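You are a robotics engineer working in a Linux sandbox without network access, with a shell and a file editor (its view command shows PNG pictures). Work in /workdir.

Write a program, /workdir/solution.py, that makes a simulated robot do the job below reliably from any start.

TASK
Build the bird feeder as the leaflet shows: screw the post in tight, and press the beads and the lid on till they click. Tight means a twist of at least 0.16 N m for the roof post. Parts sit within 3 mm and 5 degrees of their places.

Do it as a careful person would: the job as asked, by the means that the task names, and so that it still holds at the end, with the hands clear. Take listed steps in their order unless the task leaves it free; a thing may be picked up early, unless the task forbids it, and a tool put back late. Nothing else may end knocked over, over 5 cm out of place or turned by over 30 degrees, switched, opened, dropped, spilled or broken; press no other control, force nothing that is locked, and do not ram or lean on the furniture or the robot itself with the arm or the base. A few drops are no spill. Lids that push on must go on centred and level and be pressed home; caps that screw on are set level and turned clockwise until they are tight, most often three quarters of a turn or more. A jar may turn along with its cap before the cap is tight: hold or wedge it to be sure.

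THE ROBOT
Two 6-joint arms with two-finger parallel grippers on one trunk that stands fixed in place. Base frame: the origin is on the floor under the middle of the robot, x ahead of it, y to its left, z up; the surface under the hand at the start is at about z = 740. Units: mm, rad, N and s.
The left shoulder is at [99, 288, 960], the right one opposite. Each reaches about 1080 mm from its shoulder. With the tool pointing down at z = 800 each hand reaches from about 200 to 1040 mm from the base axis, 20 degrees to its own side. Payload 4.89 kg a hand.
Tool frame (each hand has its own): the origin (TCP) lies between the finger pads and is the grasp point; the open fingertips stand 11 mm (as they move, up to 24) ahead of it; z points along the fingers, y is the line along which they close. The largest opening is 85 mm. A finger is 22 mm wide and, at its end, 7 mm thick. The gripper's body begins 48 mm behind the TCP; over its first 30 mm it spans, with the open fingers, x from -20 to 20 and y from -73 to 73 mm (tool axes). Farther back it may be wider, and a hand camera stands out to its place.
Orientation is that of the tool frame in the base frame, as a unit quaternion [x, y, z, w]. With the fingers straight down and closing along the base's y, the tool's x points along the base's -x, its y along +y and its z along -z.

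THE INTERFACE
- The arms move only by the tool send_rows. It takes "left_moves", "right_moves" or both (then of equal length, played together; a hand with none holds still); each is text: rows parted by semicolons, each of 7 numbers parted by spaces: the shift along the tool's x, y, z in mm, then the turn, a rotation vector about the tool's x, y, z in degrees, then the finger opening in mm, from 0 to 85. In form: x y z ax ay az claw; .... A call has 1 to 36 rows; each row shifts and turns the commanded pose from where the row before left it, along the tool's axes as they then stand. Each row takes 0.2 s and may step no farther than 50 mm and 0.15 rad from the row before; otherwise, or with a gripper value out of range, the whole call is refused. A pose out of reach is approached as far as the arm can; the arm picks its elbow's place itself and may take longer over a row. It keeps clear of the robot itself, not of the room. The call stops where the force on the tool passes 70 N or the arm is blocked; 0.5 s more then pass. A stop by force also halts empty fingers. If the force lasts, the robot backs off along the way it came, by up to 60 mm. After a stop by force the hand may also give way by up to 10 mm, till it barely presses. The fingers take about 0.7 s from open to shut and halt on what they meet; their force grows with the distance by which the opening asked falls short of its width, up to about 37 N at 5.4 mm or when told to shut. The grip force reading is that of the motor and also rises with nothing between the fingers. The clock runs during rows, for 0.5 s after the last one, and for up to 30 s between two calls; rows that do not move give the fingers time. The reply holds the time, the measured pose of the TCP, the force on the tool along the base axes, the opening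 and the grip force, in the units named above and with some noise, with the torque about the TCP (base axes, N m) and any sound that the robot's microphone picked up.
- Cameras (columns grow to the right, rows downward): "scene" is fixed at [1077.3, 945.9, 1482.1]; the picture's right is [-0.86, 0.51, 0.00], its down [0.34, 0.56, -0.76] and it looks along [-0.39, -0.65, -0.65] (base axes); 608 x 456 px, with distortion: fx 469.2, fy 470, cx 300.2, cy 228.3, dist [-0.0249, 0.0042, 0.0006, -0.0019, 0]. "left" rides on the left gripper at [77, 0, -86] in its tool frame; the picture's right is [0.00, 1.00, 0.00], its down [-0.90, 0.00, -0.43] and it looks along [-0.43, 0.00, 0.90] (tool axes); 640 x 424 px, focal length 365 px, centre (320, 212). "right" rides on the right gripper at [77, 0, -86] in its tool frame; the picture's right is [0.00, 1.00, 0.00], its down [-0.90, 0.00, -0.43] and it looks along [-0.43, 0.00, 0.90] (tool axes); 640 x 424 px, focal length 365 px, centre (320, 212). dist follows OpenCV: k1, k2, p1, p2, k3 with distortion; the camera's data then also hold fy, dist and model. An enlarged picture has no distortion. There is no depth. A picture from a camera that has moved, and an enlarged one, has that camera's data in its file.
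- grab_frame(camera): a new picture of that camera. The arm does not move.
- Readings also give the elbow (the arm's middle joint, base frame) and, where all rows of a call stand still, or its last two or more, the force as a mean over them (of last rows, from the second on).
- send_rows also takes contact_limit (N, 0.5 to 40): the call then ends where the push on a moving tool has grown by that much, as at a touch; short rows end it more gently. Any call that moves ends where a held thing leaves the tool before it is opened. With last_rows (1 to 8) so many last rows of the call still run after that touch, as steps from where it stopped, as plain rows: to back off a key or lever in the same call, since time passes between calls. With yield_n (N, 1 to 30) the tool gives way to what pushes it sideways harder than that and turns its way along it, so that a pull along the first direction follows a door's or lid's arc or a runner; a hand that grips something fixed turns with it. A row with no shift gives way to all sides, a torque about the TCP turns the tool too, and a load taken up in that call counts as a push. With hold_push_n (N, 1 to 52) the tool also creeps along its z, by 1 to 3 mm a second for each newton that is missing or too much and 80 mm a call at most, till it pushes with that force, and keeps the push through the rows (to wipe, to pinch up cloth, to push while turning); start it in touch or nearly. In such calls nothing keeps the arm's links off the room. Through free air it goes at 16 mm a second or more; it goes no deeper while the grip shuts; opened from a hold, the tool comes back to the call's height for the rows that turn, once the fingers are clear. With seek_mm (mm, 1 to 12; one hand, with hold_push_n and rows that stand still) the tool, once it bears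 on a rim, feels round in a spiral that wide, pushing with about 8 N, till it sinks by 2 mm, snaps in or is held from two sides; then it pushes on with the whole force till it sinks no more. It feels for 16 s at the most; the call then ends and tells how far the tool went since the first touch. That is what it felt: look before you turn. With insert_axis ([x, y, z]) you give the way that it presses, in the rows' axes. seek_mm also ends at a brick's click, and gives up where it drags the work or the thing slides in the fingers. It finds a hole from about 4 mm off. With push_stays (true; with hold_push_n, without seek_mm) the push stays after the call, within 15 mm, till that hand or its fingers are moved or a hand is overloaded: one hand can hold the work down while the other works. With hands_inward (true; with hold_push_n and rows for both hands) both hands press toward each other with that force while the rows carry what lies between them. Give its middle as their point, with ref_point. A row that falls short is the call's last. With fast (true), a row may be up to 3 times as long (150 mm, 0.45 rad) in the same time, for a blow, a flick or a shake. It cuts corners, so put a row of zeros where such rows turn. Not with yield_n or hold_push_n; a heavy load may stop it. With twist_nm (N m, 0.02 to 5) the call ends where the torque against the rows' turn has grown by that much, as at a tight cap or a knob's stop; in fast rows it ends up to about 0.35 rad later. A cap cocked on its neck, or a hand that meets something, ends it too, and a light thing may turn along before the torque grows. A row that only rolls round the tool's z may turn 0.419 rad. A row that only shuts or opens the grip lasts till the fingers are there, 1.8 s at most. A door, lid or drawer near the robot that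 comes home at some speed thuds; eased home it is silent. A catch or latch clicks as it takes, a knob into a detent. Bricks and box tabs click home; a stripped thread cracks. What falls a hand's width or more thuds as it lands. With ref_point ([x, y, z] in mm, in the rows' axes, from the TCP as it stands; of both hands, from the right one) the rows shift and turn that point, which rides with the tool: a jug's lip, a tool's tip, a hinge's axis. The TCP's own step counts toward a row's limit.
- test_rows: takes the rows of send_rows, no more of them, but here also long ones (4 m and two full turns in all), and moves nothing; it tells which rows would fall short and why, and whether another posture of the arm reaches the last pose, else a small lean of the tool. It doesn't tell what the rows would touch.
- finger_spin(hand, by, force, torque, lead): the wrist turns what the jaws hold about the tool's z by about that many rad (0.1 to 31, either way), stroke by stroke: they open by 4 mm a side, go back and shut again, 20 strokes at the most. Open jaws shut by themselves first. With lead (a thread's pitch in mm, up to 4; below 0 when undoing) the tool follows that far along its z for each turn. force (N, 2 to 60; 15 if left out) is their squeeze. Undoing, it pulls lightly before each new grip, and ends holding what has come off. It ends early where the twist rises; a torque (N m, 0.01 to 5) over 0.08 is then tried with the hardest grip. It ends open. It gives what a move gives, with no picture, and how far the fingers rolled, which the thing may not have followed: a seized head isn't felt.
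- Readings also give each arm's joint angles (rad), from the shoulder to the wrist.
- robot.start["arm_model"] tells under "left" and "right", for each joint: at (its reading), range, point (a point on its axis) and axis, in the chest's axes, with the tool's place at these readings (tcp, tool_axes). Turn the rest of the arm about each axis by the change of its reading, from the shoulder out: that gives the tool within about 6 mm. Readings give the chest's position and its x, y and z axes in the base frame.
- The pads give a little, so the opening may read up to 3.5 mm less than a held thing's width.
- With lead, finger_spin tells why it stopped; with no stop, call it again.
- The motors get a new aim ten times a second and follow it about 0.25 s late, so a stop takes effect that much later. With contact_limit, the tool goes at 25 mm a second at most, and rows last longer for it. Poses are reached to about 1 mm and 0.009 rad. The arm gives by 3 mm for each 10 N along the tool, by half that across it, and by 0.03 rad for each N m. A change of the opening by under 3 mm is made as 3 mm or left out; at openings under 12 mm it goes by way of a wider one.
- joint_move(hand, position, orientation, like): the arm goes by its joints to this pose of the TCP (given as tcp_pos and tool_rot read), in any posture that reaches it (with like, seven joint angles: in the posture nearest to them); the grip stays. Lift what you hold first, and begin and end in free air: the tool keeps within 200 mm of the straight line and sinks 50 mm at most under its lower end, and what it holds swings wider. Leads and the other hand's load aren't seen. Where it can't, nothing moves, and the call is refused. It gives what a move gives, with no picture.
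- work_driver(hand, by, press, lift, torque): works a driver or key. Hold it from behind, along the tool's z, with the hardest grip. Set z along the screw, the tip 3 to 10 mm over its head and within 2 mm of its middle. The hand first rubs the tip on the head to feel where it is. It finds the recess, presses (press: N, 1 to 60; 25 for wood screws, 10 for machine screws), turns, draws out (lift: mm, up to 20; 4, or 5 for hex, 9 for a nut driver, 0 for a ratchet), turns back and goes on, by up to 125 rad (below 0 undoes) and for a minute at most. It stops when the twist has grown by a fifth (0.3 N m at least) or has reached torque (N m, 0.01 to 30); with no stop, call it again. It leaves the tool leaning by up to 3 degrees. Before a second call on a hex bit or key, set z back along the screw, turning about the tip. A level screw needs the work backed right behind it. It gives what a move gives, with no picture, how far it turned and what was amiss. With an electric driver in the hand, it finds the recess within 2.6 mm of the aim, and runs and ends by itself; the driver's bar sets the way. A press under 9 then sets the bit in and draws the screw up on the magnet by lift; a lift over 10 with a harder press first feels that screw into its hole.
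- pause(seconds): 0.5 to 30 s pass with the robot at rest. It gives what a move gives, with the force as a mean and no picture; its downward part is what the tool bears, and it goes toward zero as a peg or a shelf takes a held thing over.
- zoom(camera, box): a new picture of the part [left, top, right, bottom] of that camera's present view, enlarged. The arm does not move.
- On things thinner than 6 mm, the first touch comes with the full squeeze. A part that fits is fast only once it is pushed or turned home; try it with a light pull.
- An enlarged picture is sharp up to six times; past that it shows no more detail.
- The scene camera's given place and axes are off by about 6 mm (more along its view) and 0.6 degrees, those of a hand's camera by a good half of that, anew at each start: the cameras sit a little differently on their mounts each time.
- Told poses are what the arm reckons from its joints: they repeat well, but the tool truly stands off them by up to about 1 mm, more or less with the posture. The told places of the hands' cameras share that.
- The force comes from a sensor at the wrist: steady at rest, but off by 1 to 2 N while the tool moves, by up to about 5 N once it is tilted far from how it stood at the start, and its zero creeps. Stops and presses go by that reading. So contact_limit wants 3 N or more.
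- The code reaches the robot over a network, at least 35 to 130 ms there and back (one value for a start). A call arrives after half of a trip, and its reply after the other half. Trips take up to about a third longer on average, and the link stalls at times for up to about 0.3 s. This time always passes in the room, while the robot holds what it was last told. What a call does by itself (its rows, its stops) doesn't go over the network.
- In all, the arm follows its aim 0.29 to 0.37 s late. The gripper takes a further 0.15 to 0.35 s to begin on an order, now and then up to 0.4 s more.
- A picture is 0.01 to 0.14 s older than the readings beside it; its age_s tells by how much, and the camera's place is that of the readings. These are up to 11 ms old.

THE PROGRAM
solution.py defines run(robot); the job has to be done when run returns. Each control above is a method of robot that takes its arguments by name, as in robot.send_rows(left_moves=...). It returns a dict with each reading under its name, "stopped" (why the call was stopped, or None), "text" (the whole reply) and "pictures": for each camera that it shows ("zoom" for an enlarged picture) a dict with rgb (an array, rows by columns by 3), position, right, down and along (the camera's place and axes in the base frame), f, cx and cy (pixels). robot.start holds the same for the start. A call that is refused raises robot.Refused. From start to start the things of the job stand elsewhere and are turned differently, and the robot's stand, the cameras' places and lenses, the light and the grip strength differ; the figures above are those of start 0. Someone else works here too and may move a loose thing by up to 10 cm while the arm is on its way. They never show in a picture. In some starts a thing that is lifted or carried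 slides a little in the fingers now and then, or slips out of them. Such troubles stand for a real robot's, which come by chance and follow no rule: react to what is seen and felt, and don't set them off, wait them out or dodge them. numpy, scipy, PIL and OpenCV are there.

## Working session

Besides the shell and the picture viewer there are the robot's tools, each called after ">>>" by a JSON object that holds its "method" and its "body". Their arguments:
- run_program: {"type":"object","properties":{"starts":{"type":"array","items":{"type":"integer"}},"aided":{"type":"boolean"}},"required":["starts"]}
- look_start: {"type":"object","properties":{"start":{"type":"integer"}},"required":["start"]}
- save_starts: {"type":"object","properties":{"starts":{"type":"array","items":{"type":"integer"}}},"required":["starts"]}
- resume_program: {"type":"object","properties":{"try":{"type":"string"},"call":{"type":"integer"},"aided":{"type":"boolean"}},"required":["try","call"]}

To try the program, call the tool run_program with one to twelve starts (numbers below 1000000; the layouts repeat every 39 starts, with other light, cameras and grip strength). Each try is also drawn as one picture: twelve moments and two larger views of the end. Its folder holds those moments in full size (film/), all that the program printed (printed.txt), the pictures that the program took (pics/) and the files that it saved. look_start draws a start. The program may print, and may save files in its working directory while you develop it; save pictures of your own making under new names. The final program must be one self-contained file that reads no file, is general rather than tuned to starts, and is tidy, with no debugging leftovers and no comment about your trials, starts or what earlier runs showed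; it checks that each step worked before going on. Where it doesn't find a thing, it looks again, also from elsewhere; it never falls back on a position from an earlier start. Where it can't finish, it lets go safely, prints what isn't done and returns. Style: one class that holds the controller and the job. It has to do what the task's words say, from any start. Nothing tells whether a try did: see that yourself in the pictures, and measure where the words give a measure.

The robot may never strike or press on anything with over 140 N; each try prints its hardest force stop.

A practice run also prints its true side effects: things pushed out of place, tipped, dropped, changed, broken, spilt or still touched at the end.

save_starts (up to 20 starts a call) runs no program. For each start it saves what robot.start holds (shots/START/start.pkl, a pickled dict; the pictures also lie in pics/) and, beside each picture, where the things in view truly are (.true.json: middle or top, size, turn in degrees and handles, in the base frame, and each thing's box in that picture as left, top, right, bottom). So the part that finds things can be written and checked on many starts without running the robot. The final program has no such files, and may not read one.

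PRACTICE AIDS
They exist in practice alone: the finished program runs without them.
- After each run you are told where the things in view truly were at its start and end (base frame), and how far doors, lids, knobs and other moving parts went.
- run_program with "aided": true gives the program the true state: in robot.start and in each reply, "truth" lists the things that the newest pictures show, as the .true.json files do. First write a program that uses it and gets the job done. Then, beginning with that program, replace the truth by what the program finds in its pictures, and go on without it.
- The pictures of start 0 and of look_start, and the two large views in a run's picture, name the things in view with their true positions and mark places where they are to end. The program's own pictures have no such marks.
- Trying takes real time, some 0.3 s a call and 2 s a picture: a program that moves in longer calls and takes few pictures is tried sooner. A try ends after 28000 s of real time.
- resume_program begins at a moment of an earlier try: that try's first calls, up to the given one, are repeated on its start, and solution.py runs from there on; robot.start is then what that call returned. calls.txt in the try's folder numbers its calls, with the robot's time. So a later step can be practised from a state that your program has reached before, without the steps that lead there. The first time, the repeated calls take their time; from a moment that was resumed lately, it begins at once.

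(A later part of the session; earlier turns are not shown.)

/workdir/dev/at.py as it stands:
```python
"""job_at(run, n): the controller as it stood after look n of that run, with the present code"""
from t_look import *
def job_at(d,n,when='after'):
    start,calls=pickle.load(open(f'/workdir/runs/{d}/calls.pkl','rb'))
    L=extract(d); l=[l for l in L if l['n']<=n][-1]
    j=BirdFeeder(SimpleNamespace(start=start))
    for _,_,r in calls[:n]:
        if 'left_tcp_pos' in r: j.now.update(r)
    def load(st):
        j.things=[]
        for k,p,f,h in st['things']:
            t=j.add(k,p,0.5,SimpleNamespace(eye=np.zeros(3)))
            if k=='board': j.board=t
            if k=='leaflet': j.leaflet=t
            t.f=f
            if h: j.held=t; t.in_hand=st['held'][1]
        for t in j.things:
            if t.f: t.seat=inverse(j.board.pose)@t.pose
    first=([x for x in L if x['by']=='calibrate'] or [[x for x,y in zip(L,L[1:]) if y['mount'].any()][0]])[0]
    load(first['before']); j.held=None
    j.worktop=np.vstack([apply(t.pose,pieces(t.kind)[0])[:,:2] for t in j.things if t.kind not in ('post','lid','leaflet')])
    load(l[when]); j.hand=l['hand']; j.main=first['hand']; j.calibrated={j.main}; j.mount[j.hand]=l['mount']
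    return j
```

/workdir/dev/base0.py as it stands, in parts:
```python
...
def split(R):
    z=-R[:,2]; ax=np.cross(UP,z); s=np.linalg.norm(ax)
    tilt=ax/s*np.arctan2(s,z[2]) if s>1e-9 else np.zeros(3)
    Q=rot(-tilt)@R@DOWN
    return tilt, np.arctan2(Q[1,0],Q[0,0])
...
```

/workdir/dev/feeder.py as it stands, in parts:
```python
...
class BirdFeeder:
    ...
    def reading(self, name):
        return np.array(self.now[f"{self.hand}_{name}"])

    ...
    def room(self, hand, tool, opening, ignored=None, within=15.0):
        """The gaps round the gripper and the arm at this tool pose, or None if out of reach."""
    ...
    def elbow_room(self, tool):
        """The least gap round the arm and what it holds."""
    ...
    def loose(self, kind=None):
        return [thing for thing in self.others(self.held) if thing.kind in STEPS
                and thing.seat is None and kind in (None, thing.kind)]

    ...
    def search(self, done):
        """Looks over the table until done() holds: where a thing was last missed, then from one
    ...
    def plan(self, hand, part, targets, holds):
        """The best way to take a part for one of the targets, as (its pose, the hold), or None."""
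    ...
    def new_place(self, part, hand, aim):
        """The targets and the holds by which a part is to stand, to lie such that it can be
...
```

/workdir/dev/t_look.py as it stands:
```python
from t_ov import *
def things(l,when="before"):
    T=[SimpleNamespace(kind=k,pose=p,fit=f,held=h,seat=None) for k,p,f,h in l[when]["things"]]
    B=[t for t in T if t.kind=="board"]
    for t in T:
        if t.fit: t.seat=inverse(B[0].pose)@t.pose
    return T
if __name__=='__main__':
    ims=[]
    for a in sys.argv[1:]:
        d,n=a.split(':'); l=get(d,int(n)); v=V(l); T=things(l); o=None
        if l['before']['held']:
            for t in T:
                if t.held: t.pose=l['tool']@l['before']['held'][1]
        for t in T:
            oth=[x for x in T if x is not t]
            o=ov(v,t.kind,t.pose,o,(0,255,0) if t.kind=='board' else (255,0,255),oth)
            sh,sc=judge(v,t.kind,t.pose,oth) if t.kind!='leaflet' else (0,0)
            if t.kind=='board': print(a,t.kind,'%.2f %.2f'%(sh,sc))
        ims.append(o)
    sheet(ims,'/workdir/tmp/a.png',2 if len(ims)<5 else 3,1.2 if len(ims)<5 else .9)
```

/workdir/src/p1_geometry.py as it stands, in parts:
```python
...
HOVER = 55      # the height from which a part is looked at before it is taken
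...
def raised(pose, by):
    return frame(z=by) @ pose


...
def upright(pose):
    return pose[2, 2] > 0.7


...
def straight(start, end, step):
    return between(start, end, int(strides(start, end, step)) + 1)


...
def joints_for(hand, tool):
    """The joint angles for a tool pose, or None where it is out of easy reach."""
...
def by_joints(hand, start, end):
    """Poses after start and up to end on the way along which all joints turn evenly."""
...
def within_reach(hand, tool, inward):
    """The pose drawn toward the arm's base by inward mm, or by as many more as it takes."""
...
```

```bash
cd /workdir; python3 dev/summ.py 050 | cut -c1-900; awk '/do_step bead/,0' runs/050_start96/log.txt | head -60 | cut -c1-260
```

```text
050_start106 END cpu 135 | rearr post#27; fetch=None post#27; fetch=None post#27; rearr post#42; screw#124 T0.27 True; fetch=None cup#149; fetch=None cup#155; rearr cup#155; fetch=None cup#155; fetch=False spool#247; seek bead#411[-0.1,-2.3,-0.7]; seek lid#438[-0.4,-2.8,-8.7] | The bird feeder is built.
050_start115 END cpu 185 | rearr post#31; fetch=None post#31; fetch=None post#31; DROP post#37; set_down=False post#37; rearr post#45; fetch=None post#45; fetch=None post#45; rearr post#65; screw#144 T0.27 True; fetch=False long rail#258 | The bird feeder is built.
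050_start154 END cpu 257 | rearr post#33; fetch=None post#33; fetch=None post#33; rearr post#49; screw#127 T0.29 True; seek long rail#253[-6.0,-6.4,-1.2] #253 r t740 n2 {'hold_push_n': 10, 'seek; seek bead#304[-3.0,2.9,0.0]; fetch=False bead#316; DROP bead#345; fetch=False bead#347; rearr bead#355; fetch=None bead#355; fetch=None bead#355; rearr bead#375; fetch=False bead#375; rearr bead#401; fetch=False bead#401; rearr bead#407; fetch=False bead#407; rearr bead#413; fetch=False bead#413; rearr bead#419; fetch=False bead#419; rearr bead#425; fetch=False bead#425; rearr bead#431; fetch=False bead#431; rearr bead#437; fetch=False bead#437; rearr bead#443; fetch=False bead#443; rearr bead#449; fetch=False bead#449 | Stopped: a bead could not be fitted. Not fitted: bead, lid.
050_start248 END cpu 181 | rearr post#17; fetch=None post#17; fetch=None post#17; rearr post#34; screw#155 T0.28 True; fetch=False spool#203; fetch=False spool#205; DROP long rail#269; take_aim=False long rail#269; set_on=None long rail#269; fetch=None long rail#291; fetch=None long rail#301 | The bird feeder is built.
050_start72 END cpu 120 | screw#92 T0.3 True; fetch=False cup#97 | The bird feeder is built.
050_start76 END cpu 170 | STOP#12 the arm was blocked; the commanded pose ; STOP#13 the arm was blocked (forearm on somethin; rearr post#41; fetch=None post#41; fetch=None post#41; rearr post#58; screw#131 T0.26 True; fetch=False cup#140; DROP spool#189; take_aim=False spool#189; set_on=None spool#189 | The bird feeder is built.
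050_start94 END cpu 172 | rearr post#29; screw#107 T0.27 True; DROP cup#132; take_aim=False cup#132; set_on=None cup#132 | The bird feeder is built.
050_start95 END cpu 110 | screw#81 T0.3 True; seek cup#100[-0.6,-1.6,-6.2] | The bird feeder is built.
050_start96 END cpu 186 | rearr post#25; DROP post#31; set_down=False post#31; NOISE#32; rearr post#39; fetch=None post#39; fetch=None post#39; rearr post#58; screw#144 T0.23 True; search=False short rail#384 | Stopped: a bead is not to be seen. Not fitted: bead, lid.
050_start97 END cpu 120 | rearr post#23; screw#121 T0.3 True | The bird feeder is built.
050_start98 END cpu 114 | rearr post#25; screw#102 T0.28 True | The bird feeder is built.
050_start99 END cpu 156 | rearr post#27; fetch=None post#27; fetch=None post#27; rearr post#44; screw#116 T0.24 True; DROP short rail#243; take_aim=False short rail#243; set_on=None short rail#243; seek lid#381[-0.7,-0.2,0.0] #381 l t1082 n2 {'hold_push_n': 10, 'see | The bird feeder is built.
>do_step bead
 >search f
 <search True #298 (0.0s)
 >search f
  >find_fallen bead
  <find_fallen False #298 (0.0s)
  >overlook [697.13, 424.3, 740.0] 0 480
   >park
   #299 l t864 n18  p[544.8, 423.4, 1083.0] F[0.3, -0.5, 0.1] T-0.03 o85.2 
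   #300 grab_frame
  >find_fallen bead
  <find_fallen False #300 (0.0s)
  >overlook [575.41, -183.79, 740.0] 0 480
   >park
   #301 l t870 n19  p[477.7, -68.0, 1081.2] F[0.7, 0.7, -0.2] T-0.06 o85.2 
   #302 grab_frame
  >find_fallen bead
  <find_fallen False #302 (0.0s)
  >overlook [273.53, 91.9, 740.0] 0 480
   >park
   #303 l t875 n17  p[191.0, 220.6, 1082.1] F[0.6, -0.1, 1.1] T-0.04 o85.2 
   #304 grab_frame
  >find_fallen bead
  <find_fallen False #304 (0.0s)
  >overlook [950.03, 624.19, 740.0] 0 480
   >park
   #305 l t882 n26  p[800.6, 589.7, 1079.9] F[0.0, -1.4, 0.5] T-0.01 o85.2 
   #306 grab_frame
  >find_fallen bead
  <find_fallen False #306 (0.0s)
  >overlook [732.96, 91.01, 740.0] 0 480
   >park
   #307 l t888 n17  p[595.0, 158.8, 1082.7] F[0.7, -0.1, 0.3] T-0.05 o85.2 
   #308 grab_frame
  >find_fallen bead
  <find_fallen False #308 (0.0s)
  >overlook [482.15, 230.77, 740.0] 0 480
   >park
   #309 l t892 n13  p[343.1, 292.9, 1083.4] F[1.2, -1.1, 0.5] T-0.02 o85.2 
   #310 grab_frame
  >find_fallen bead
  <find_fallen False #310 (0.0s)
  >overlook [960.17, 419.34, 740.0] 0 480
   >park
   #311 l t898 n18  p[807.8, 419.4, 1081.2] F[-1.1, -0.6, 0.7] T-0.03 o85.2 
   #312 grab_frame
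  >find_fallen bead
  <find_fallen False #312 (0.0s)
  >overlook [550.85, -5.22, 740.0] 0 480
   >park
   #313 l t903 n18  p[434.6, 96.0, 1082.7] F[-0.1, 0.2, 1.1] T-0.03 o85.2 
   #314 grab_frame
  >find_fallen bead
  <find_fallen False #314 (0.0s)
  >overlook [678.74, 244.37, 740.0] 0 480
   >park
   #315 l t908 n11  p[531.4, 286.1, 1081.9] F[-1.0, -0.6, 0.4] T-0.02 o85.2 
   #316 grab_frame
  >find_fallen bead
  <find_fallen False #316 (0.0s)
```

```bash
cd /workdir; awk '/do_step bead/,0' runs/050_start154/log.txt | grep -v "search\|park" | awk 'NR>95' | cut -c1-190 | head -150
```

```text
 <mount_part True #340 (6.3s)
 >mount_part bead<908.6 -0.6 740.0 y0.0 t0.0>
  >fetch right bead<908.6 -0.6 740.0 y0.0 t0.0> f [21]
   >plan right bead<908.6 -0.6 740.0 y0.0 t0.0> [<592.1 -235.2 810.0 y-182.3 t0.0>,<761.9 -242.1 810.0 y-182.3 t0.0>] [21]
   <plan [<908.6 -0.6 740.0 y30.0 t0.0>,<-6.7 0.0 29.3 y0.0 t160.0>] #340 (1.4s)
   #341 r t947 n16  p[903.0, -4.8, 823.7] F[0.1, 0.3, 1.0] T0.01 o32.0 
   #342 grab_frame
   #343 r t951 n11 {'contact_limit': 6} p[903.2, -2.5, 768.1] F[-0.2, 0.1, 1.4] T0.01 o32.0 
   #344 r t953 n1  p[903.2, -2.5, 768.4] F[0.0, 0.3, 1.4] T0.0 o21.6 
   #345 r t954 n3  p[902.8, -2.6, 808.7] F[0.0, 0.5, 1.1] T-0.01 o0.0 stopped in row 3 (right hand): the held thing left the tool; the commanded pose is now the measured one
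   >lose_held
    >forget bead<907.8 0.3 780.6 y29.9 t0.0>
   <lose_held None #345 (0.0s)
   >lose_held
   <lose_held None #345 (0.0s)
   >lose_held
   <lose_held None #345 (0.0s)
   #346 r t956 n1  p[902.9, -2.6, 808.6] F[0.3, 0.5, 0.9] T-0.01 o32.0 
   #347 r t957 n4  p[903.0, -2.6, 863.7] F[0.2, 0.5, 0.4] T-0.03 o32.0 
  <fetch False #347 (1.7s)
 <mount_part False #347 (1.7s)
 >put_away
 <put_away None #347 (0.0s)
  >overlook [907.81, 0.29, 740.0] 0 480
   #348 r t960 n14  p[771.5, -67.7, 1082.4] F[0.1, 0.6, 0.8] T-0.02 o85.2 
   #349 grab_frame
   >add bead <868.6 -33.4 740.0 y0.0 t0.0> 1.25 view
 >examine bead [868.56, -33.44, 751.0] bead<868.6 -33.4 740.0 y0.0 t0.0>
  #350 r t965 n14  p[858.3, -38.0, 839.8] F[0.2, 0.0, 0.9] T0.02 o85.2 
  #351 zoom
  #352 r t969 n17  p[871.6, -44.3, 839.3] F[-1.1, 0.3, 0.7] T-0.1 o85.2 
  #353 zoom
  #354 r t976 n28  p[862.8, -24.5, 839.5] F[0.2, 0.1, -0.4] T0.02 o85.2 
  #355 zoom
 <examine True #355 bead [869, -33, 751] t91 (9.1s)
 >mount_part bead<864.3 -42.7 751.2 y64.5 t90.9>
 <mount_part None #355 (0.0s)
 >make_way bead<864.3 -42.7 751.2 y64.5 t90.9>
  >can_seat bead<864.3 -42.7 751.2 y64.5 t90.9>
  <can_seat True #355 (0.1s)
  >rearrange bead<864.3 -42.7 751.2 y64.5 t90.9>
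   >fetch right bead<864.3 -42.7 751.2 y64.5 t90.9> f [6]
    >plan right bead<864.3 -42.7 751.2 y64.5 t90.9> [8] [6]
    <plan None #355 (0.0s)
   <fetch None #355 (0.0s)
   >fetch left bead<864.3 -42.7 751.2 y64.5 t90.9> f [6]
    >plan left bead<864.3 -42.7 751.2 y64.5 t90.9> [8] [6]
    <plan None #355 (0.0s)
   <fetch None #355 (0.0s)
   >fetch right bead<864.3 -42.7 751.2 y64.5 t90.9> f [228]
    >plan right bead<864.3 -42.7 751.2 y64.5 t90.9> [20] [228]
    <plan [<864.3 -42.7 751.2 y64.5 t90.9>,<-17.3 0.0 6.4 y0.0 t75.0>] #355 (0.1s)
    #356 r t1001 n22  p[867.5, -36.4, 823.7] F[-0.7, 0.6, 1.1] T-0.06 o32.4 
    #357 grab_frame
    #358 r t1005 n12 {'contact_limit': 6} p[866.4, -36.8, 768.3] F[-0.3, 0.7, 1.0] T-0.03 o32.4 
    #359 r t1006 n1  p[866.5, -36.8, 768.3] F[-0.1, 0.5, 0.8] T-0.02 o21.2 
    #360 r t1007 n3  p[866.2, -36.9, 807.9] F[-0.1, 0.4, -0.1] T-0.02 o21.2 
   <fetch True #360 (0.4s)
   >set_down [20]
    #361 r t1014 n27  p[790.9, -23.1, 808.7] F[-0.6, 0.1, 0.4] T-0.06 o21.2 
    >measure_hold
     #362 zoom
    <measure_hold True bead d[0.53, -0.04, 0.39] rot[-0.0, 0.0, -0.0] (0.3s)
    #363 grab_frame
    #364 r t1016 n5  p[789.5, -23.6, 774.3] F[-1.3, 0.3, 0.7] T-0.05 o21.2 
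    #365 r t1017 n4  p[790.2, -23.1, 775.9] F[-0.7, 0.4, 1.1] T-0.04 o21.2 
    #366 r t1020 n21 {'contact_limit': 3} p[790.1, -23.3, 768.1] F[-0.7, 0.2, 1.5] T-0.03 o21.2 stopped in row 10 (right hand): the force on the tool changed by as much as was asked; the com
    #367 r t1021 n1  p[790.1, -23.3, 768.0] F[-0.7, 0.1, 1.1] T-0.04 o32.0 
    #368 r t1023 n5  p[789.8, -22.8, 842.7] F[-0.8, 0.2, 0.4] T-0.04 o32.0 
    #369 grab_frame
   <set_down True #369 (2.2s)
  <rearrange True #369 (13.0s)
 <make_way True #369 (13.0s)
 >examine bead [789.04, -21.31, 751.14] bead<794.5 -30.8 751.7 y-240.0 t93.0>
  #370 r t1030 n18  p[778.9, -26.1, 840.0] F[0.5, 0.7, 0.6] T-0.02 o85.2 
  #371 zoom
  #372 r t1034 n21  p[798.1, -28.8, 839.4] F[-1.0, 0.5, 0.3] T-0.06 o85.2 
  #373 zoom
  #374 r t1043 n36  p[786.8, -10.1, 839.4] F[-0.3, 0.0, -0.3] T0.02 o85.2 
  #375 zoom
 <examine True #375 bead [789, -20, 751] t91 (9.0s)
 >mount_part bead<794.3 -29.9 751.2 y-239.3 t90.8>
 <mount_part None #375 (0.0s)
 >make_way bead<794.3 -29.9 751.2 y-239.3 t90.8>
  >can_seat bead<794.3 -29.9 751.2 y-239.3 t90.8>
  <can_seat True #375 (0.1s)
  >rearrange bead<794.3 -29.9 751.2 y-239.3 t90.8>
   >fetch right bead<794.3 -29.9 751.2 y-239.3 t90.8> f [6]
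    >plan right bead<794.3 -29.9 751.2 y-239.3 t90.8> [8] [6]
    <plan [<794.3 -29.9 751.2 y-239.3 t90.8>,<-14.1 0.0 27.8 y0.0 t140.0>] #375 (0.7s)
   <fetch False #375 (2.6s)
  <rearrange False #375 (5.2s)
 <make_way False #375 (5.3s)
 >put_away
 <put_away None #375 (0.0s)
 >mount_part bead<316.8 -106.4 740.0 y0.0 t0.0>
  >fetch right bead<316.8 -106.4 740.0 y0.0 t0.0> f [21]
   >plan right bead<316.8 -106.4 740.0 y0.0 t0.0> [<592.2 -235.5 810.0 y-182.4 t0.0>,<762.0 -242.8 810.0 y-182.4 t0.0>] [21]
   <plan [<316.8 -106.4 740.0 y30.0 t0.0>,<-0.0 0.0 27.0 y0.0 t180.0>] #375 (1.9s)
   #376 r t1064 n21  p[316.4, -106.4, 821.0] F[-0.3, 0.6, 0.5] T-0.01 o31.6 
   #377 grab_frame
   #378 r t1068 n11 {'contact_limit': 6} p[316.6, -106.1, 766.6] F[-0.5, 0.3, 0.7] T-0.02 o31.6 
   #379 r t1069 n1  p[316.6, -106.1, 766.5] F[-0.3, 0.4, 0.5] T-0.01 o21.2 
   #380 r t1071 n3  p[316.4, -106.2, 807.0] F[-0.8, 0.2, -0.3] T-0.02 o21.2 
  <fetch True #380 (2.4s)
  >set_on bead<316.2 -106.8 740.0 y30.0 t0.0>
   >take_aim <85.0 55.0 70.0 y-90.0 t0.0> 22.00
    #381 r t1079 n36  p[571.9, -257.4, 880.2] F[-0.9, 0.0, -0.1] T-0.01 o21.2 
    #382 r t1082 n9  p[592.0, -235.6, 859.5] F[-0.6, 0.4, 0.3] T0.0 o21.2 
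    >measure_hold
     #383 zoom
    <measure_hold True bead d[0.56, -0.45, 0.41] rot[-0.0, -0.0, -0.0] (0.2s)
    #384 grab_frame
   <take_aim True board<679.0 -184.3 740.0 y-182.2 t0.0> (1.3s)
   #385 r t1084 n4  p[591.3, -234.7, 850.0] F[-0.3, 0.2, 0.7] T0.0 o21.2 
   #386 r t1088 n20 {'contact_limit': 4} p[591.7, -235.1, 838.0] F[-0.7, 0.8, 0.5] T-0.01 o21.2 stopped in row 15 (right hand): the force on the tool changed by as much as was asked; the com
  <set_on <85.0 55.0 70.0 y-90.0 t0.0> #386 (1.4s)
  #387 r t1089 n1  p[591.7, -235.1, 838.0] F[-0.6, 0.8, 0.6] T0.0 o32.4 
  #388 r t1090 n4  p[591.5, -235.0, 892.3] F[-0.9, 0.2, -0.3] T-0.01 o32.4 
  >in_place bead<592.0 -236.0 810.0 y87.8 t0.0>
   #389 grab_frame
  <in_place True board<679.3 -184.4 740.0 y-182.2 t0.0> (0.6s)
  >press_home bead<592.2 -236.0 810.0 y87.8 t0.0>
   #390 r t1095 n17  p[592.0, -236.1, 888.2] F[-0.3, 0.4, 0.3] T-0.01 o32.4 
   #391 r t1097 n1  p[592.0, -236.1, 888.2] F[-0.6, 0.3, 0.2] T0.0 o0.0 
   #392 grab_frame
   #393 r t1100 n6  p[592.2, -235.8, 861.7] F[-0.4, 0.2, 0.5] T0.01 o0.0 
   #394 r t1104 n19 {'contact_limit': 24} p[592.1, -235.7, 856.2] F[-0.8, 0.5, 2.2] T0.0 o0.0 heard: snap | stopped in row 17 (right hand): the force on the tool changed by as much as was as
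   #395 r t1105 n3  p[592.4, -236.9, 890.8] F[-0.2, 0.3, -0.1] T-0.02 o0.0 
  <press_home True #395 (1.2s)
 <mount_part True #395 (5.6s)
 >examine bead [788.73, -20.42, 751.04] bead<794.3 -29.9 751.2 y-239.3 t90.8>
  #396 r t1109 n17  p[778.4, -24.6, 838.0] F[0.4, 0.0, 0.6] T0.0 o84.8 
  #397 zoom
  #398 r t1114 n21  p[798.1, -28.4, 840.2] F[-1.3, 0.6, -0.3] T-0.08 o84.8 
  #399 zoom
  #400 r t1122 n36  p[786.7, -9.3, 839.5] F[-0.4, 0.4, -0.7] T0.02 o84.8 
  #401 zoom
 <examine True #401 bead [789, -20, 751] t91 (8.2s)
 >mount_part bead<794.5 -29.9 751.2 y-239.4 t91.0>
 <mount_part None #401 (0.0s)
 >make_way bead<794.5 -29.9 751.2 y-239.4 t91.0>
  >can_seat bead<794.5 -29.9 751.2 y-239.4 t91.0>
  <can_seat True #401 (0.0s)
  >rearrange bead<794.5 -29.9 751.2 y-239.4 t91.0>
   >fetch right bead<794.5 -29.9 751.2 y-239.4 t91.0> f [6]
    >plan right bead<794.5 -29.9 751.2 y-239.4 t91.0> [8] [6]
    <plan [<794.5 -29.9 751.2 y-239.4 t91.0>,<-14.1 0.0 27.8 y0.0 t140.0>] #401 (0.6s)
   <fetch False #401 (2.2s)
  <rearrange False #401 (4.0s)
```

```bash
cd /workdir; awk '/do_step post/,/#4[0-2] /' runs/050_start96/log.txt | grep -v "search\|park" | cut -c1-330 | head -50; echo; head -60 runs/050_start76/log.txt | grep -v "park\|add [bcsl][^e]"| cut -c1-330
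```

```text
>do_step post
 >mount_part post<710.2 309.5 756.4 y59.5 t91.3>
 <mount_part None #25 (0.0s)
 >make_way post<710.2 309.5 756.4 y59.5 t91.3>
  >can_seat post<710.2 309.5 756.4 y59.5 t91.3>
  <can_seat True #25 (0.1s)
  >rearrange post<710.2 309.5 756.4 y59.5 t91.3>
   >fetch left post<710.2 309.5 756.4 y59.5 t91.3> f [12]
    >plan left post<710.2 309.5 756.4 y59.5 t91.3> [8] [12]
    <plan [<710.2 309.5 756.4 y59.5 t91.3>,<-12.4 0.0 107.4 y0.0 t130.0>] #25 (0.6s)
    #26 l t78 n12  p[763.8, 402.4, 821.3] F[2.1, 0.9, -1.6] T-0.1 o38.1 
    #27 grab_frame
    #28 l t83 n12 {'contact_limit': 6} p[770.2, 407.6, 766.6] F[2.3, 1.2, -0.6] T-0.08 o38.1 
    #29 l t84 n1  p[770.2, 407.6, 766.8] F[2.4, 1.2, -0.7] T-0.09 o26.4 
    #30 l t86 n3  p[770.4, 407.7, 807.0] F[1.8, 1.2, -2.1] T-0.09 o26.4 
   <fetch True #30 (1.5s)
   >set_down [8]
    #31 l t89 n36  p[779.6, 404.4, 913.2] F[2.0, 0.9, -0.5] T-0.09 o0.0 heard: thud | stopped in row 14 (left hand): the held thing left the tool; the commanded pose is now the measured one
    >lose_held
     >forget post<717.9 318.5 888.5 y52.8 t83.6>
    <lose_held None #31 (0.0s)
    >lose_held
    <lose_held None #31 (0.0s)
   <set_down False #31 (0.5s)
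  <rearrange False #31 (3.3s)
 <make_way False #31 (3.4s)
 >put_away
  >lose_held
  <lose_held None #31 (0.0s)
  >lose_held
  <lose_held None #31 (0.0s)
 <put_away None #31 (0.0s)
  >overlook [717.86, 318.53, 740.0] 0 480
   #32 l t94 n20  p[566.8, 341.6, 1082.2] F[0.0, -0.6, 1.1] T0.0 o85.2 heard: thud, thud
   #33 grab_frame
   >forget bead<697.1 424.3 740.0 y0.0 t0.0>
   >add post <643.7 346.6 756.4 y72.3 t91.3> 1.16 view
 >examine post [664.22, 410.9, 754.92] post<643.7 346.6 756.4 y72.3 t91.3>
  #34 l t99 n12  p[619.7, 411.5, 889.3] F[-0.2, -1.2, 1.3] T0.03 o85.2 
  #35 zoom
  #36 l t104 n21  p[678.9, 369.7, 888.2] F[-0.3, -0.1, 0.3] T-0.01 o85.2 
  #37 zoom
  #38 l t112 n36  p[679.3, 451.8, 889.7] F[0.5, 0.3, -0.3] T-0.03 o85.2 
  #39 zoom
 <examine True #39 post [665, 412, 756] t93 (12.6s)
 >mount_part post<644.2 348.0 759.1 y71.7 t92.7>
 <mount_part None #39 (0.0s)
 >make_way post<644.2 348.0 759.1 y71.7 t92.7>
  >can_seat post<644.2 348.0 759.1 y71.7 t92.7>
  <can_seat True #39 (0.0s)

>get_bearings
 >add post <719.1 -265.5 756.4 y-41.0 t91.3> 2.42 view
 >add bead <906.4 0.8 740.0 y0.0 t0.0> 2.95 view
 >add bead <524.2 5.5 740.0 y0.0 t0.0> 2.04 view
 >add bead <872.1 -165.1 740.0 y0.0 t0.0> 2.70 view
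 >add bead <651.9 -537.0 740.0 y0.0 t0.0> 2.18 view
 >search f
 <search True #0 (0.0s)
 >overlook [798.41, -213.02, 740.0] -0.52
   #1 l t8 n19  p[340.7, 419.9, 1119.8] F[0.1, 0.3, 0.0] T-0.01 o85.3 
  #2 r t11 n13  p[650.5, -174.7, 1082.7] F[0.1, -0.1, 0.5] T0.02 o85.3 
  #3 grab_frame
  >forget bead<651.9 -537.0 740.0 y0.0 t0.0>
 >overlook [798.41, -213.02, 740.0] 0.52
  #4 r t17 n14  p[691.6, -323.2, 1082.4] F[-0.2, 0.8, 0.5] T0.01 o85.3 
  #5 grab_frame
  >add leaflet <655.4 -371.5 740.0 y-91.0 t0.0> 0.52 view
 >overlook [655.42, -371.49, 740.0] 0.00
  #6 r t22 n12  p[445.6, -387.5, 1050.5] F[0.2, 0.5, 0.6] T0.02 o85.3 
  #7 grab_frame
  >add leaflet <646.9 -370.1 740.0 y-90.0 t0.0> 0.25 view
 >overlook [526.87, -370.1, 740.0] -1.05
  #8 r t27 n14  p[437.0, -246.2, 1082.7] F[-0.1, -0.5, 0.3] T0.02 o85.3 
  #9 grab_frame
  >add leaflet <649.8 -371.7 740.0 y-90.0 t0.0> 0.23 view
 >search f
  >overlook [651.92, -537.04, 740.0] 0 480
   #10 r t32 n15  p[396.3, -486.1, 1009.1] F[0.4, 0.3, 0.7] T0.02 o85.3 
   #11 grab_frame
  >overlook [1032.44, -214.19, 740.0] 0 480
   #12 r t36 n25  p[477.6, -497.5, 1162.4] F[0.2, 0.2, 0.9] T0.03 o85.3 the right forearm leant on something, up to 61 N | stops so far: 1 | stopped in row 9 (right hand): the arm was blocked; the commanded pose is now the measured one
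   #13 r t38 n18  p[485.4, -483.0, 1202.3] F[0.0, 0.3, 0.5] T0.04 o85.3 the right forearm leant on something, up to 47 N | hardest press of base, trunk or arm so far: 37 N | stops so far: 2 | stopped in row 4 (right hand): the arm was blocked (forearm on something outside); the commanded pose is now the measured one
    #14 r t41 n11  p[339.9, -419.8, 1120.3] F[-0.6, 0.1, 0.8] T0.01 o85.3 hardest press of base, trunk or arm so far: 37 N | stops so far: 2
   #15 l t47 n29  p[813.8, -72.4, 1009.0] F[0.3, 0.2, 0.8] T-0.02 o85.3 hardest press of base, trunk or arm so far: 37 N | stops so far: 2
   #16 grab_frame
  >overlook [603.24, -43.47, 740.0] 0 480
    #17 l t55 n29  p[338.1, 418.8, 1119.8] F[-0.2, 0.1, 0.3] T-0.01 o85.3 hardest press of base, trunk or arm so far: 37 N | stops so far: 2
   #18 r t59 n15  p[478.2, -131.3, 1082.6] F[-0.2, 0.5, 0.7] T0.02 o85.3 hardest press of base, trunk or arm so far: 37 N | stops so far: 2
   #19 grab_frame
  >overlook [355.94, -376.29, 740.0] 0 480
```

```bash
cd /workdir/dev; cat > t_154.py <<'E'
from at import *
j=job_at('050_start154',375)
j.hand='right'
p=[t for t in j.loose('bead') if not upright(t.pose)][0]
T,H=j.new_place(p,'right','stand')
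c=j.plan('right',p,T,H); j.opening['right']=32
hover=raised(c[0]@c[1],HOVER); s=j.tool
print(s.round(2),hover.round(2),joints_for('right',s).round(2),joints_for('right',hover).round(2),j.elbow_room(s),j.elbow_room(hover), j.reading('opening'))
print(j.room('right',hover,85,within=25.), j.room('right',hover,32,within=25.))
top=max(s[2,3],hover[2,3])
for lift,inward in product((0,20,50,90,150,220,300),(0,120)):
    ends=[within_reach('right',raised(q,top+lift-q[2,3]),inward) for q in (s,hover)]
    if ends[0] is None or ends[1] is None: print(lift,inward,'none',[e is None for e in ends]); continue
    across=by_joints('right',*ends)+ends[1:]
    up,down=straight(s,ends[0],40),straight(ends[1],hover,40)
    print(lift,inward,[[round(j.elbow_room(q)) if np.isfinite(j.elbow_room(q)) else 'X' for q in w] for w in (up,across,down)])
E
python3 t_154.py
```

```text
[[-1.500e-01  9.900e-01  4.000e-02  7.868e+02]
 [ 9.600e-01  1.500e-01 -2.500e-01 -1.010e+01]
 [-2.600e-01 -0.000e+00 -9.700e-01  8.394e+02]
 [ 0.000e+00  0.000e+00  0.000e+00  1.000e+00]] [[ 3.2000e-01 -8.6000e-01  4.0000e-01  7.8005e+02]
 [-5.4000e-01 -5.1000e-01 -6.7000e-01 -5.7800e+00]
 [ 7.8000e-01 -0.0000e+00 -6.3000e-01  8.1991e+02]
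 [ 0.0000e+00  0.0000e+00  0.0000e+00  1.0000e+00]] [0.42 1.04 0.77 1.74 1.82 1.85] [ 0.59  1.12  0.88  1.94  2.46 -1.49] 25.0 25.0 85.2
[25. 25. 25. 25.] [25. 25. 25. 25.]
0 0 [[25], [25, 25, 25, 25, 25, 25, 25, 25, 25, 25, 25, 25, 25, 25, 25, 25, 25, 25, 25, 'X', 'X', 'X', 'X', 'X', 'X', 'X', 25, 25, 25], [25]]
0 120 [[25, 25, 25], [25, 25, 25, 25, 25, 25, 25, 25, 25, 25, 25, 25, 25, 25, 25, 25, 25, 25, 25, 'X', 'X', 'X', 'X', 'X', 'X', 'X', 24, 24, 24], [25, 25, 25, 25]]
20 0 [[25], [25, 25, 25, 25, 25, 25, 25, 25, 25, 25, 25, 25, 25, 25, 25, 25, 25, 25, 25, 'X', 'X', 'X', 'X', 'X', 'X', 'X', 25, 25, 25], [25]]
20 120 [[25, 25, 25, 25], [25, 25, 25, 25, 25, 25, 25, 25, 25, 25, 25, 25, 25, 25, 25, 25, 25, 25, 25, 'X', 'X', 'X', 'X', 'X', 'X', 'X', 25, 25, 25], [25, 25, 25, 25]]
50 0 [[25, 25], [25, 25, 25, 25, 25, 25, 25, 25, 25, 25, 25, 25, 25, 25, 25, 25, 25, 25, 25, 'X', 'X', 'X', 'X', 'X', 'X', 'X', 25, 25, 25], [25, 25]]
50 120 [[25, 25, 25, 25], [25, 25, 25, 25, 25, 25, 25, 25, 25, 25, 25, 25, 25, 25, 25, 25, 25, 25, 25, 'X', 'X', 'X', 'X', 'X', 'X', 'X', 25, 25, 25], [25, 25, 25, 25]]
90 0 [[25, 25, 25], [25, 25, 25, 25, 25, 25, 25, 25, 25, 25, 25, 25, 25, 25, 25, 25, 25, 25, 25, 'X', 'X', 'X', 'X', 'X', 'X', 'X', 25, 25, 25], [25, 25, 25]]
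90 120 [[25, 25, 25, 25], [25, 25, 25, 25, 25, 25, 25, 25, 25, 25, 25, 25, 25, 25, 25, 25, 25, 25, 25, 'X', 'X', 'X', 'X', 'X', 'X', 'X', 25, 25, 25], [25, 25, 25, 25, 25]]
150 0 [[25, 25, 25, 25], [25, 25, 25, 25, 25, 25, 25, 25, 25, 25, 25, 25, 25, 25, 25, 25, 25, 25, 25, 'X', 'X', 'X', 'X', 'X', 'X', 'X', 25, 25, 25], [25, 25, 25, 25, 25]]
150 120 [[25, 25, 25, 25, 25], [25, 25, 25, 25, 25, 25, 25, 25, 25, 25, 25, 25, 25, 25, 25, 25, 25, 25, 25, 'X', 'X', 'X', 'X', 'X', 'X', 'X', 25, 25, 25], [25, 25, 25, 25, 25, 25]]
220 0 [[25, 25, 25, 25, 25, 25], [25, 25, 25, 25, 25, 25, 25, 25, 25, 25, 25, 25, 25, 25, 25, 25, 25, 25, 25, 'X', 'X', 'X', 'X', 'X', 'X', 'X', 25, 25, 25], [25, 25, 25, 25, 25, 25]]
220 120 [[25, 25, 25, 25, 25, 25, 25], [25, 25, 25, 25, 25, 25, 25, 25, 25, 25, 25, 25, 25, 25, 25, 25, 25, 25, 25, 'X', 'X', 'X', 'X', 'X', 'X', 'X', 25, 25, 25], [25, 25, 25, 25, 25, 25, 25]]
300 0 [[25, 25, 25, 25, 25, 25, 25, 25], [25, 25, 25, 25, 25, 25, 25, 25, 25, 25, 25, 25, 25, 25, 25, 25, 25, 25, 25, 'X', 'X', 'X', 'X', 'X', 'X', 'X', 25, 25, 25], [25, 25, 25, 25, 25, 25, 25, 25, 25]]
300 120 [[25, 25, 25, 25, 25, 25, 25, 25, 25], [25, 25, 25, 25, 25, 25, 25, 25, 25, 25, 25, 25, 25, 25, 25, 25, 25, 25, 25, 'X', 'X', 'X', 'X', 'X', 'X', 'X', 25, 25, 25], [25, 25, 25, 25, 25, 25, 25, 25, 25]]
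```

```bash
cd /workdir/dev; cat dropstat.py; python3 dropstat.py 2>&1 | tail -70 | cut -c1-200
```

```text
import sys,re,numpy as np,glob
R={}
for f in sorted(sum((glob.glob(f'/workdir/runs/{a}*/log.txt') for a in sys.argv[1:]),[])):
  L=[l for l in open(f) if 'DROPPED' in l or 'TRUTH' in l]+['']
  for i,l in enumerate(L):
    m=re.search(r'DROPPED (\w+) h (\d+) v (\d+) aim \[\s*(\S+)\s+(\S+?)\s*\]',l)
    if m and 'TRUTH' in L[i+1]:
        T=eval(L[i+1].split('TRUTH')[1]); a=np.array([float(m[4]),float(m[5])])
        if T:
            t=min(T,key=lambda t:np.linalg.norm(np.array(t['centre'][:2])-a)); s='%s %d/%d'%(m[1][0],np.linalg.norm(np.array(t['centre'][:2])-a),t['tilt'])
        else: s=m[1][0]+' gone@%s,%s'%(m[4],m[5])
        R.setdefault((int(m[3]),int(m[2])),[]).append(s)
for k in sorted(R): print(k,'  '.join(sorted(R[k])))
```

```bash
cd /workdir/dev; cat > t_drops.py <<'E'
import glob,pickle,re,os,numpy as np
rows=[];N=0
for d in sorted(glob.glob('/workdir/runs/0[3-9][0-9]_*')):
    if not os.path.exists(d+'/log.txt') or os.path.exists(d+'/resumed.pkl'): continue
    L=open(d+'/log.txt').read().split('\n'); N+=1
    stack=[]; tg=None; lastt=0
    for i,l in enumerate(L):
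        s=l.strip(); m=re.match(r'#(\d+) [lr] t(\d+) n(\d+).* o([\d.]+)',s)
        if s.startswith('<fetch True'): tg=lastt
        if m: lastt=int(m.group(2))
        if 'left the tool' in s:
            f=[x for x in L[i+1:i+4] if '>forget' in x]
            if not f: continue
            m2=re.search(r'forget ([a-z ]+)<(\S+) (\S+) (\S+) y\S+ t(\S+)>',f[0]); k=m2.group(1); p=np.array([float(m2.group(j)) for j in (2,3,4)])
            nxt=next((re.search(r'\[(\d+), (-?\d+), (\d+)\] t(\d+)',x) for x in L[i:] if '<examine True' in x and k+' [' in x),None)
            ctx=[x.strip().split()[0][1:] for x in L[:i] if x.strip().startswith(('>set_down','>take_aim','>fetch','>screw_in','<take_aim','>put_away'))][-1]
            row=re.search(r'row (\d+)',s).group(1)
            rows.append((k,d[-11:],ctx,'row',row,'h',round(p[2]-740),'tilt',m2.group(5),'went',None if not nxt else round(np.hypot(float(nxt.group(1))-p[0],float(nxt.group(2))-p[1])),'t',nxt and nxt.group(4),open(d+'/printed.txt').read()[:7]))
for r in sorted(rows,key=lambda r:(r[0],r[6])): print(*r)
print(N,len(rows))
E
python3 t_drops.py
```

```text
Traceback (most recent call last):
  File "/workdir/dev/t_drops.py", line 17, in <module>
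    row=re.search(r'row (\d+)',s).group(1)
        ^^^^^^^^^^^^^^^^^^^^^^^^^^^^^^^
AttributeError: 'NoneType' object has no attribute 'group'
```

```bash
cd /workdir/dev; sed -i "s/row=re.search(r'row (\\\\d+)',s).group(1)/row=(re.findall(r'row (\\\\d+)',s)+['-'])[0]/" t_drops.py; python3 t_drops.py
```

```text
bead 042_start64 fetch row - h 14 tilt 62.3 went 17 t 96 The bir
bead 038_start61 fetch row - h 21 tilt 62.0 went 84 t 91 The bir
bead 042_start62 fetch row - h 21 tilt 62.0 went 345 t 0 The bir
bead 042_start64 fetch row - h 21 tilt 62.1 went 22 t 133 The bir
bead 042_start65 fetch row - h 21 tilt 62.0 went 52 t 133 The bir
bead 038_start59 fetch row - h 22 tilt 61.9 went 33 t 0 The bir
bead 038_start59 fetch row - h 22 tilt 62.1 went 17 t 92 The bir
bead 038_start63 fetch row - h 22 tilt 61.8 went 493 t 0 The bir
bead 042_start60 fetch row - h 22 tilt 61.8 went 351 t 91 The bir
bead 038_start60 fetch row - h 23 tilt 62.0 went None t None Stopped
bead 042_start64 fetch row - h 23 tilt 62.0 went 51 t 97 The bir
bead 038_start63 fetch row - h 24 tilt 62.3 went 21 t 133 The bir
bead 038_start61 fetch row - h 29 tilt 62.0 went 348 t 0 The bir
bead 038_start63 fetch row - h 29 tilt 62.2 went 58 t 97 The bir
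bead 042_start60 fetch row - h 29 tilt 62.2 went 18 t 91 The bir
bead 042_start62 fetch row - h 29 tilt 62.0 went 384 t 0 The bir
bead 042_start60 fetch row - h 30 tilt 62.1 went 20 t 90 The bir
bead 042_start62 fetch row - h 30 tilt 62.0 went 49 t 103 The bir
bead 042_start65 fetch row - h 30 tilt 62.1 went 28 t 133 The bir
bead 042_start65 fetch row - h 30 tilt 62.1 went 52 t 91 The bir
bead 038_start59 fetch row - h 31 tilt 62.2 went 50 t 96 The bir
bead 038_start61 fetch row - h 31 tilt 62.0 went 51 t 97 The bir
bead 045_start14 take_aim row 36 h 39 tilt 0.2 went 56 t 92 Stopped
bead 48_start144 take_aim row 31 h 40 tilt 0.2 went None t None Stopped
bead 036_start26 take_aim row 24 h 41 tilt 0.1 went 82 t 90 Stopped
bead 036_start45 take_aim row 12 h 41 tilt 0.3 went 39 t 91 The bir
bead 50_start154 fetch row 3 h 41 tilt 0.0 went 51 t 91 Stopped
bead 042_start64 set_down row 27 h 50 tilt 94.4 went 12 t 96 The bir
bead 030_start19 take_aim row - h 92 tilt 0.3 went 0 t 0 Stopped
bead 030_start19 take_aim row - h 92 tilt 0.3 went 1 t 0 Stopped
bead 030_start19 take_aim row - h 92 tilt 0.3 went None t None Stopped
bead /030_start0 take_aim row - h 105 tilt 0.2 went None t None Stopped
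bead 043_start89 take_aim row 29 h 112 tilt 0.3 went 75 t 90 The bir
bead 038_start61 take_aim row 6 h 121 tilt 0.4 went 370 t 91 The bir
bead /030_start0 take_aim row - h 161 tilt 0.3 went 40 t 0 Stopped
bead /030_start0 take_aim row - h 162 tilt 0.8 went 7 t 0 Stopped
bead /030_start8 take_aim row - h 162 tilt 0.1 went 1 t 0 The bir
bead /030_start8 take_aim row - h 162 tilt 0.2 went 1 t 0 The bir
bead /030_start8 take_aim row - h 162 tilt 0.1 went 1 t 0 The bir
bead /030_start8 take_aim row - h 163 tilt 0.2 went 1 t 0 The bir
bead 033_start46 take_aim row 17 h 166 tilt 0.2 went 108 t 91 The bir
cup 042_start62 fetch row - h 20 tilt 61.8 went 31 t 78 The bir
cup 042_start64 fetch row - h 20 tilt 62.1 went 31 t 78 The bir
cup 038_start59 fetch row - h 21 tilt 62.1 went 31 t 78 The bir
cup 042_start65 fetch row - h 21 tilt 61.9 went 24 t 78 The bir
cup 038_start60 fetch row - h 28 tilt 62.0 went 20 t 76 Stopped
cup 038_start61 fetch row - h 28 tilt 61.7 went 32 t 78 The bir
cup 038_start63 fetch row - h 28 tilt 62.0 went 30 t 78 The bir
cup 042_start60 fetch row - h 28 tilt 62.1 went 24 t 78 The bir
cup 036_start22 fetch row 3 h 39 tilt 0.1 went 30 t 78 The bir
cup 036_start25 fetch row 3 h 39 tilt 0.1 went 63 t 78 The bir
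cup 031_start18 fetch row 3 h 40 tilt 0.1 went 32 t 78 The bir
cup 031_start19 fetch row 3 h 40 tilt 0.2 went 28 t 78 The bir
cup 043_start79 fetch row 3 h 40 tilt 0.2 went 33 t 78 The bir
cup 048_start70 fetch row 3 h 40 tilt 0.3 went 30 t 78 The bir
cup 050_start94 take_aim row 30 h 46 tilt 12.1 went 13 t 0 The bir
lid /030_start8 take_aim row - h 40 tilt 0.3 went 57 t 1 The bir
lid /031_start8 fetch row 3 h 40 tilt 0.2 went 1 t 0 The bir
lid 036_start39 fetch row 3 h 40 tilt 0.4 went 2 t 1 The bir
lid 031_start15 take_aim row 12 h 41 tilt 0.3 went 43 t 1 The bir
lid 35_start131 fetch row 3 h 41 tilt 0.2 went 8 t 1 The bir
lid 35_start131 take_aim row 20 h 41 tilt 1.6 went 62 t 1 The bir
lid 035_start93 take_aim row 12 h 41 tilt 0.2 went 43 t 1 The bir
lid 033_start55 take_aim row 15 h 43 tilt 0.4 went 45 t 1 The bir
lid 038_start59 take_aim row 14 h 44 tilt 0.5 went 35 t 1 The bir
lid 036_start25 take_aim row 13 h 137 tilt 0.4 went 45 t 1 The bir
long rail 043_start84 fetch row 3 h 40 tilt 0.4 went 1 t 0 The bir
long rail 043_start84 fetch row 3 h 40 tilt 0.2 went 4 t 1 The bir
long rail 030_start19 take_aim row 9 h 44 tilt 1.0 went 48 t 0 Stopped
long rail 50_start248 take_aim row 7 h 93 tilt 0.1 went 35 t 0 The bir
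long rail 043_start85 take_aim row 20 h 108 tilt 0.4 went 19 t 0 The bir
long rail 038_start61 take_aim row 14 h 142 tilt 0.6 went 20 t 0 The bir
long rail 038_start59 take_aim row 23 h 182 tilt 0.2 went 15 t 0 The bir
post 038_start61 fetch row - h 20 tilt 61.9 went 71 t 91 The bir
post 042_start64 fetch row - h 20 tilt 61.9 went 74 t 91 The bir
post 042_start65 fetch row - h 20 tilt 62.2 went 73 t 91 The bir
post 038_start63 fetch row - h 22 tilt 62.1 went 102 t 91 The bir
post 038_start59 fetch row - h 23 tilt 61.7 went 71 t 91 The bir
post 038_start60 fetch row - h 36 tilt 62.1 went 73 t 91 Stopped
post 042_start60 fetch row - h 36 tilt 61.8 went 96 t 91 The bir
post 042_start62 fetch row - h 36 tilt 61.8 went 73 t 91 The bir
post 030_start12 take_aim row - h 41 tilt 0.3 went None t None Stopped
post /030_start8 take_aim row 14 h 42 tilt 0.4 went 38 t 0 The bir
post 48_start248 take_aim row 10 h 42 tilt 0.2 went 81 t 91 Stopped
post /032_start6 fetch row 3 h 56 tilt 91.2 went 69 t 91 The bir
post 48_start248 set_down row 14 h 58 tilt 92.7 went 46 t 91 Stopped
post 50_start115 set_down row 1 h 61 tilt 91.1 went 73 t 91 The bir
post /030_start0 set_down row - h 141 tilt 91.1 went 76 t 92 Stopped
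post 050_start96 set_down row 14 h 148 tilt 83.6 went 107 t 93 Stopped
short rail 038_start59 take_aim row 9 h 39 tilt 0.1 went 5 t 0 The bir
short rail /030_start0 fetch row 3 h 40 tilt 0.2 went 1 t 0 Stopped
short rail 038_start59 fetch row 3 h 40 tilt 0.0 went 28 t 0 The bir
short rail 045_start88 fetch row 3 h 40 tilt 0.4 went 1 t 0 The bir
short rail 030_start19 take_aim row - h 94 tilt 0.2 went 1 t 0 Stopped
short rail 050_start99 take_aim row 27 h 110 tilt 0.2 went 31 t 0 The bir
short rail 048_start76 take_aim row 7 h 111 tilt 0.3 went 3 t 89 The bir
short rail 030_start19 take_aim row - h 112 tilt 0.4 went 40 t 0 Stopped
short rail /030_start0 take_aim row - h 182 tilt 1.0 went 19 t 0 Stopped
spool 038_start59 fetch row - h 17 tilt 62.1 went 23 t 90 The bir
spool 038_start61 fetch row - h 18 tilt 61.6 went 21 t 90 The bir
spool 038_start63 fetch row - h 18 tilt 61.9 went 20 t 90 The bir
spool 038_start59 fetch row - h 26 tilt 62.3 went 18 t 90 The bir
spool 042_start64 fetch row - h 26 tilt 62.0 went 50 t 0 The bir
spool 042_start65 fetch row - h 27 tilt 61.8 went 36 t 90 The bir
spool 042_start64 fetch row - h 33 tilt 62.0 went 23 t 0 The bir
spool 038_start60 fetch row - h 34 tilt 62.4 went 55 t 90 Stopped
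spool 038_start61 fetch row - h 34 tilt 62.0 went 76 t 90 The bir
spool 042_start60 fetch row - h 34 tilt 61.9 went 56 t 90 The bir
spool 042_start62 fetch row - h 34 tilt 61.8 went 72 t 90 The bir
spool 042_start62 fetch row - h 34 tilt 62.1 went 47 t 90 The bir
spool 042_start65 fetch row - h 34 tilt 62.0 went 69 t 90 The bir
spool 038_start60 fetch row - h 35 tilt 61.9 went 50 t 0 Stopped
spool 042_start60 fetch row - h 35 tilt 62.0 went 80 t 90 The bir
spool 038_start63 fetch row - h 38 tilt 62.1 went 32 t 90 The bir
spool 033_start46 fetch row 3 h 39 tilt 0.3 went 1 t 0 The bir
spool 031_start14 fetch row 3 h 40 tilt 0.3 went 5 t 0 The bir
spool 031_start18 fetch row 3 h 40 tilt 0.0 went 1 t 0 The bir
spool 032_start15 take_aim row 8 h 40 tilt 0.2 went 47 t 0 The bir
spool 035_start90 take_aim row 9 h 40 tilt 0.4 went 86 t 89 The bir
spool 038_start59 take_aim row 24 h 40 tilt 0.3 went 48 t 89 The bir
spool 043_start79 fetch row 3 h 40 tilt 0.3 went 8 t 0 The bir
spool 043_start88 fetch row 3 h 41 tilt 0.2 went 1 t 0 The bir
spool 031_start19 take_aim row 14 h 46 tilt 0.4 went 73 t 90 The bir
spool 036_start24 take_aim row 32 h 88 tilt 0.2 went 7 t 0 The bir
spool 031_start16 take_aim row 6 h 112 tilt 0.2 went 1 t 0 The bir
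spool 050_start76 take_aim row 7 h 112 tilt 0.2 went 4 t 0 The bir
104 126
```

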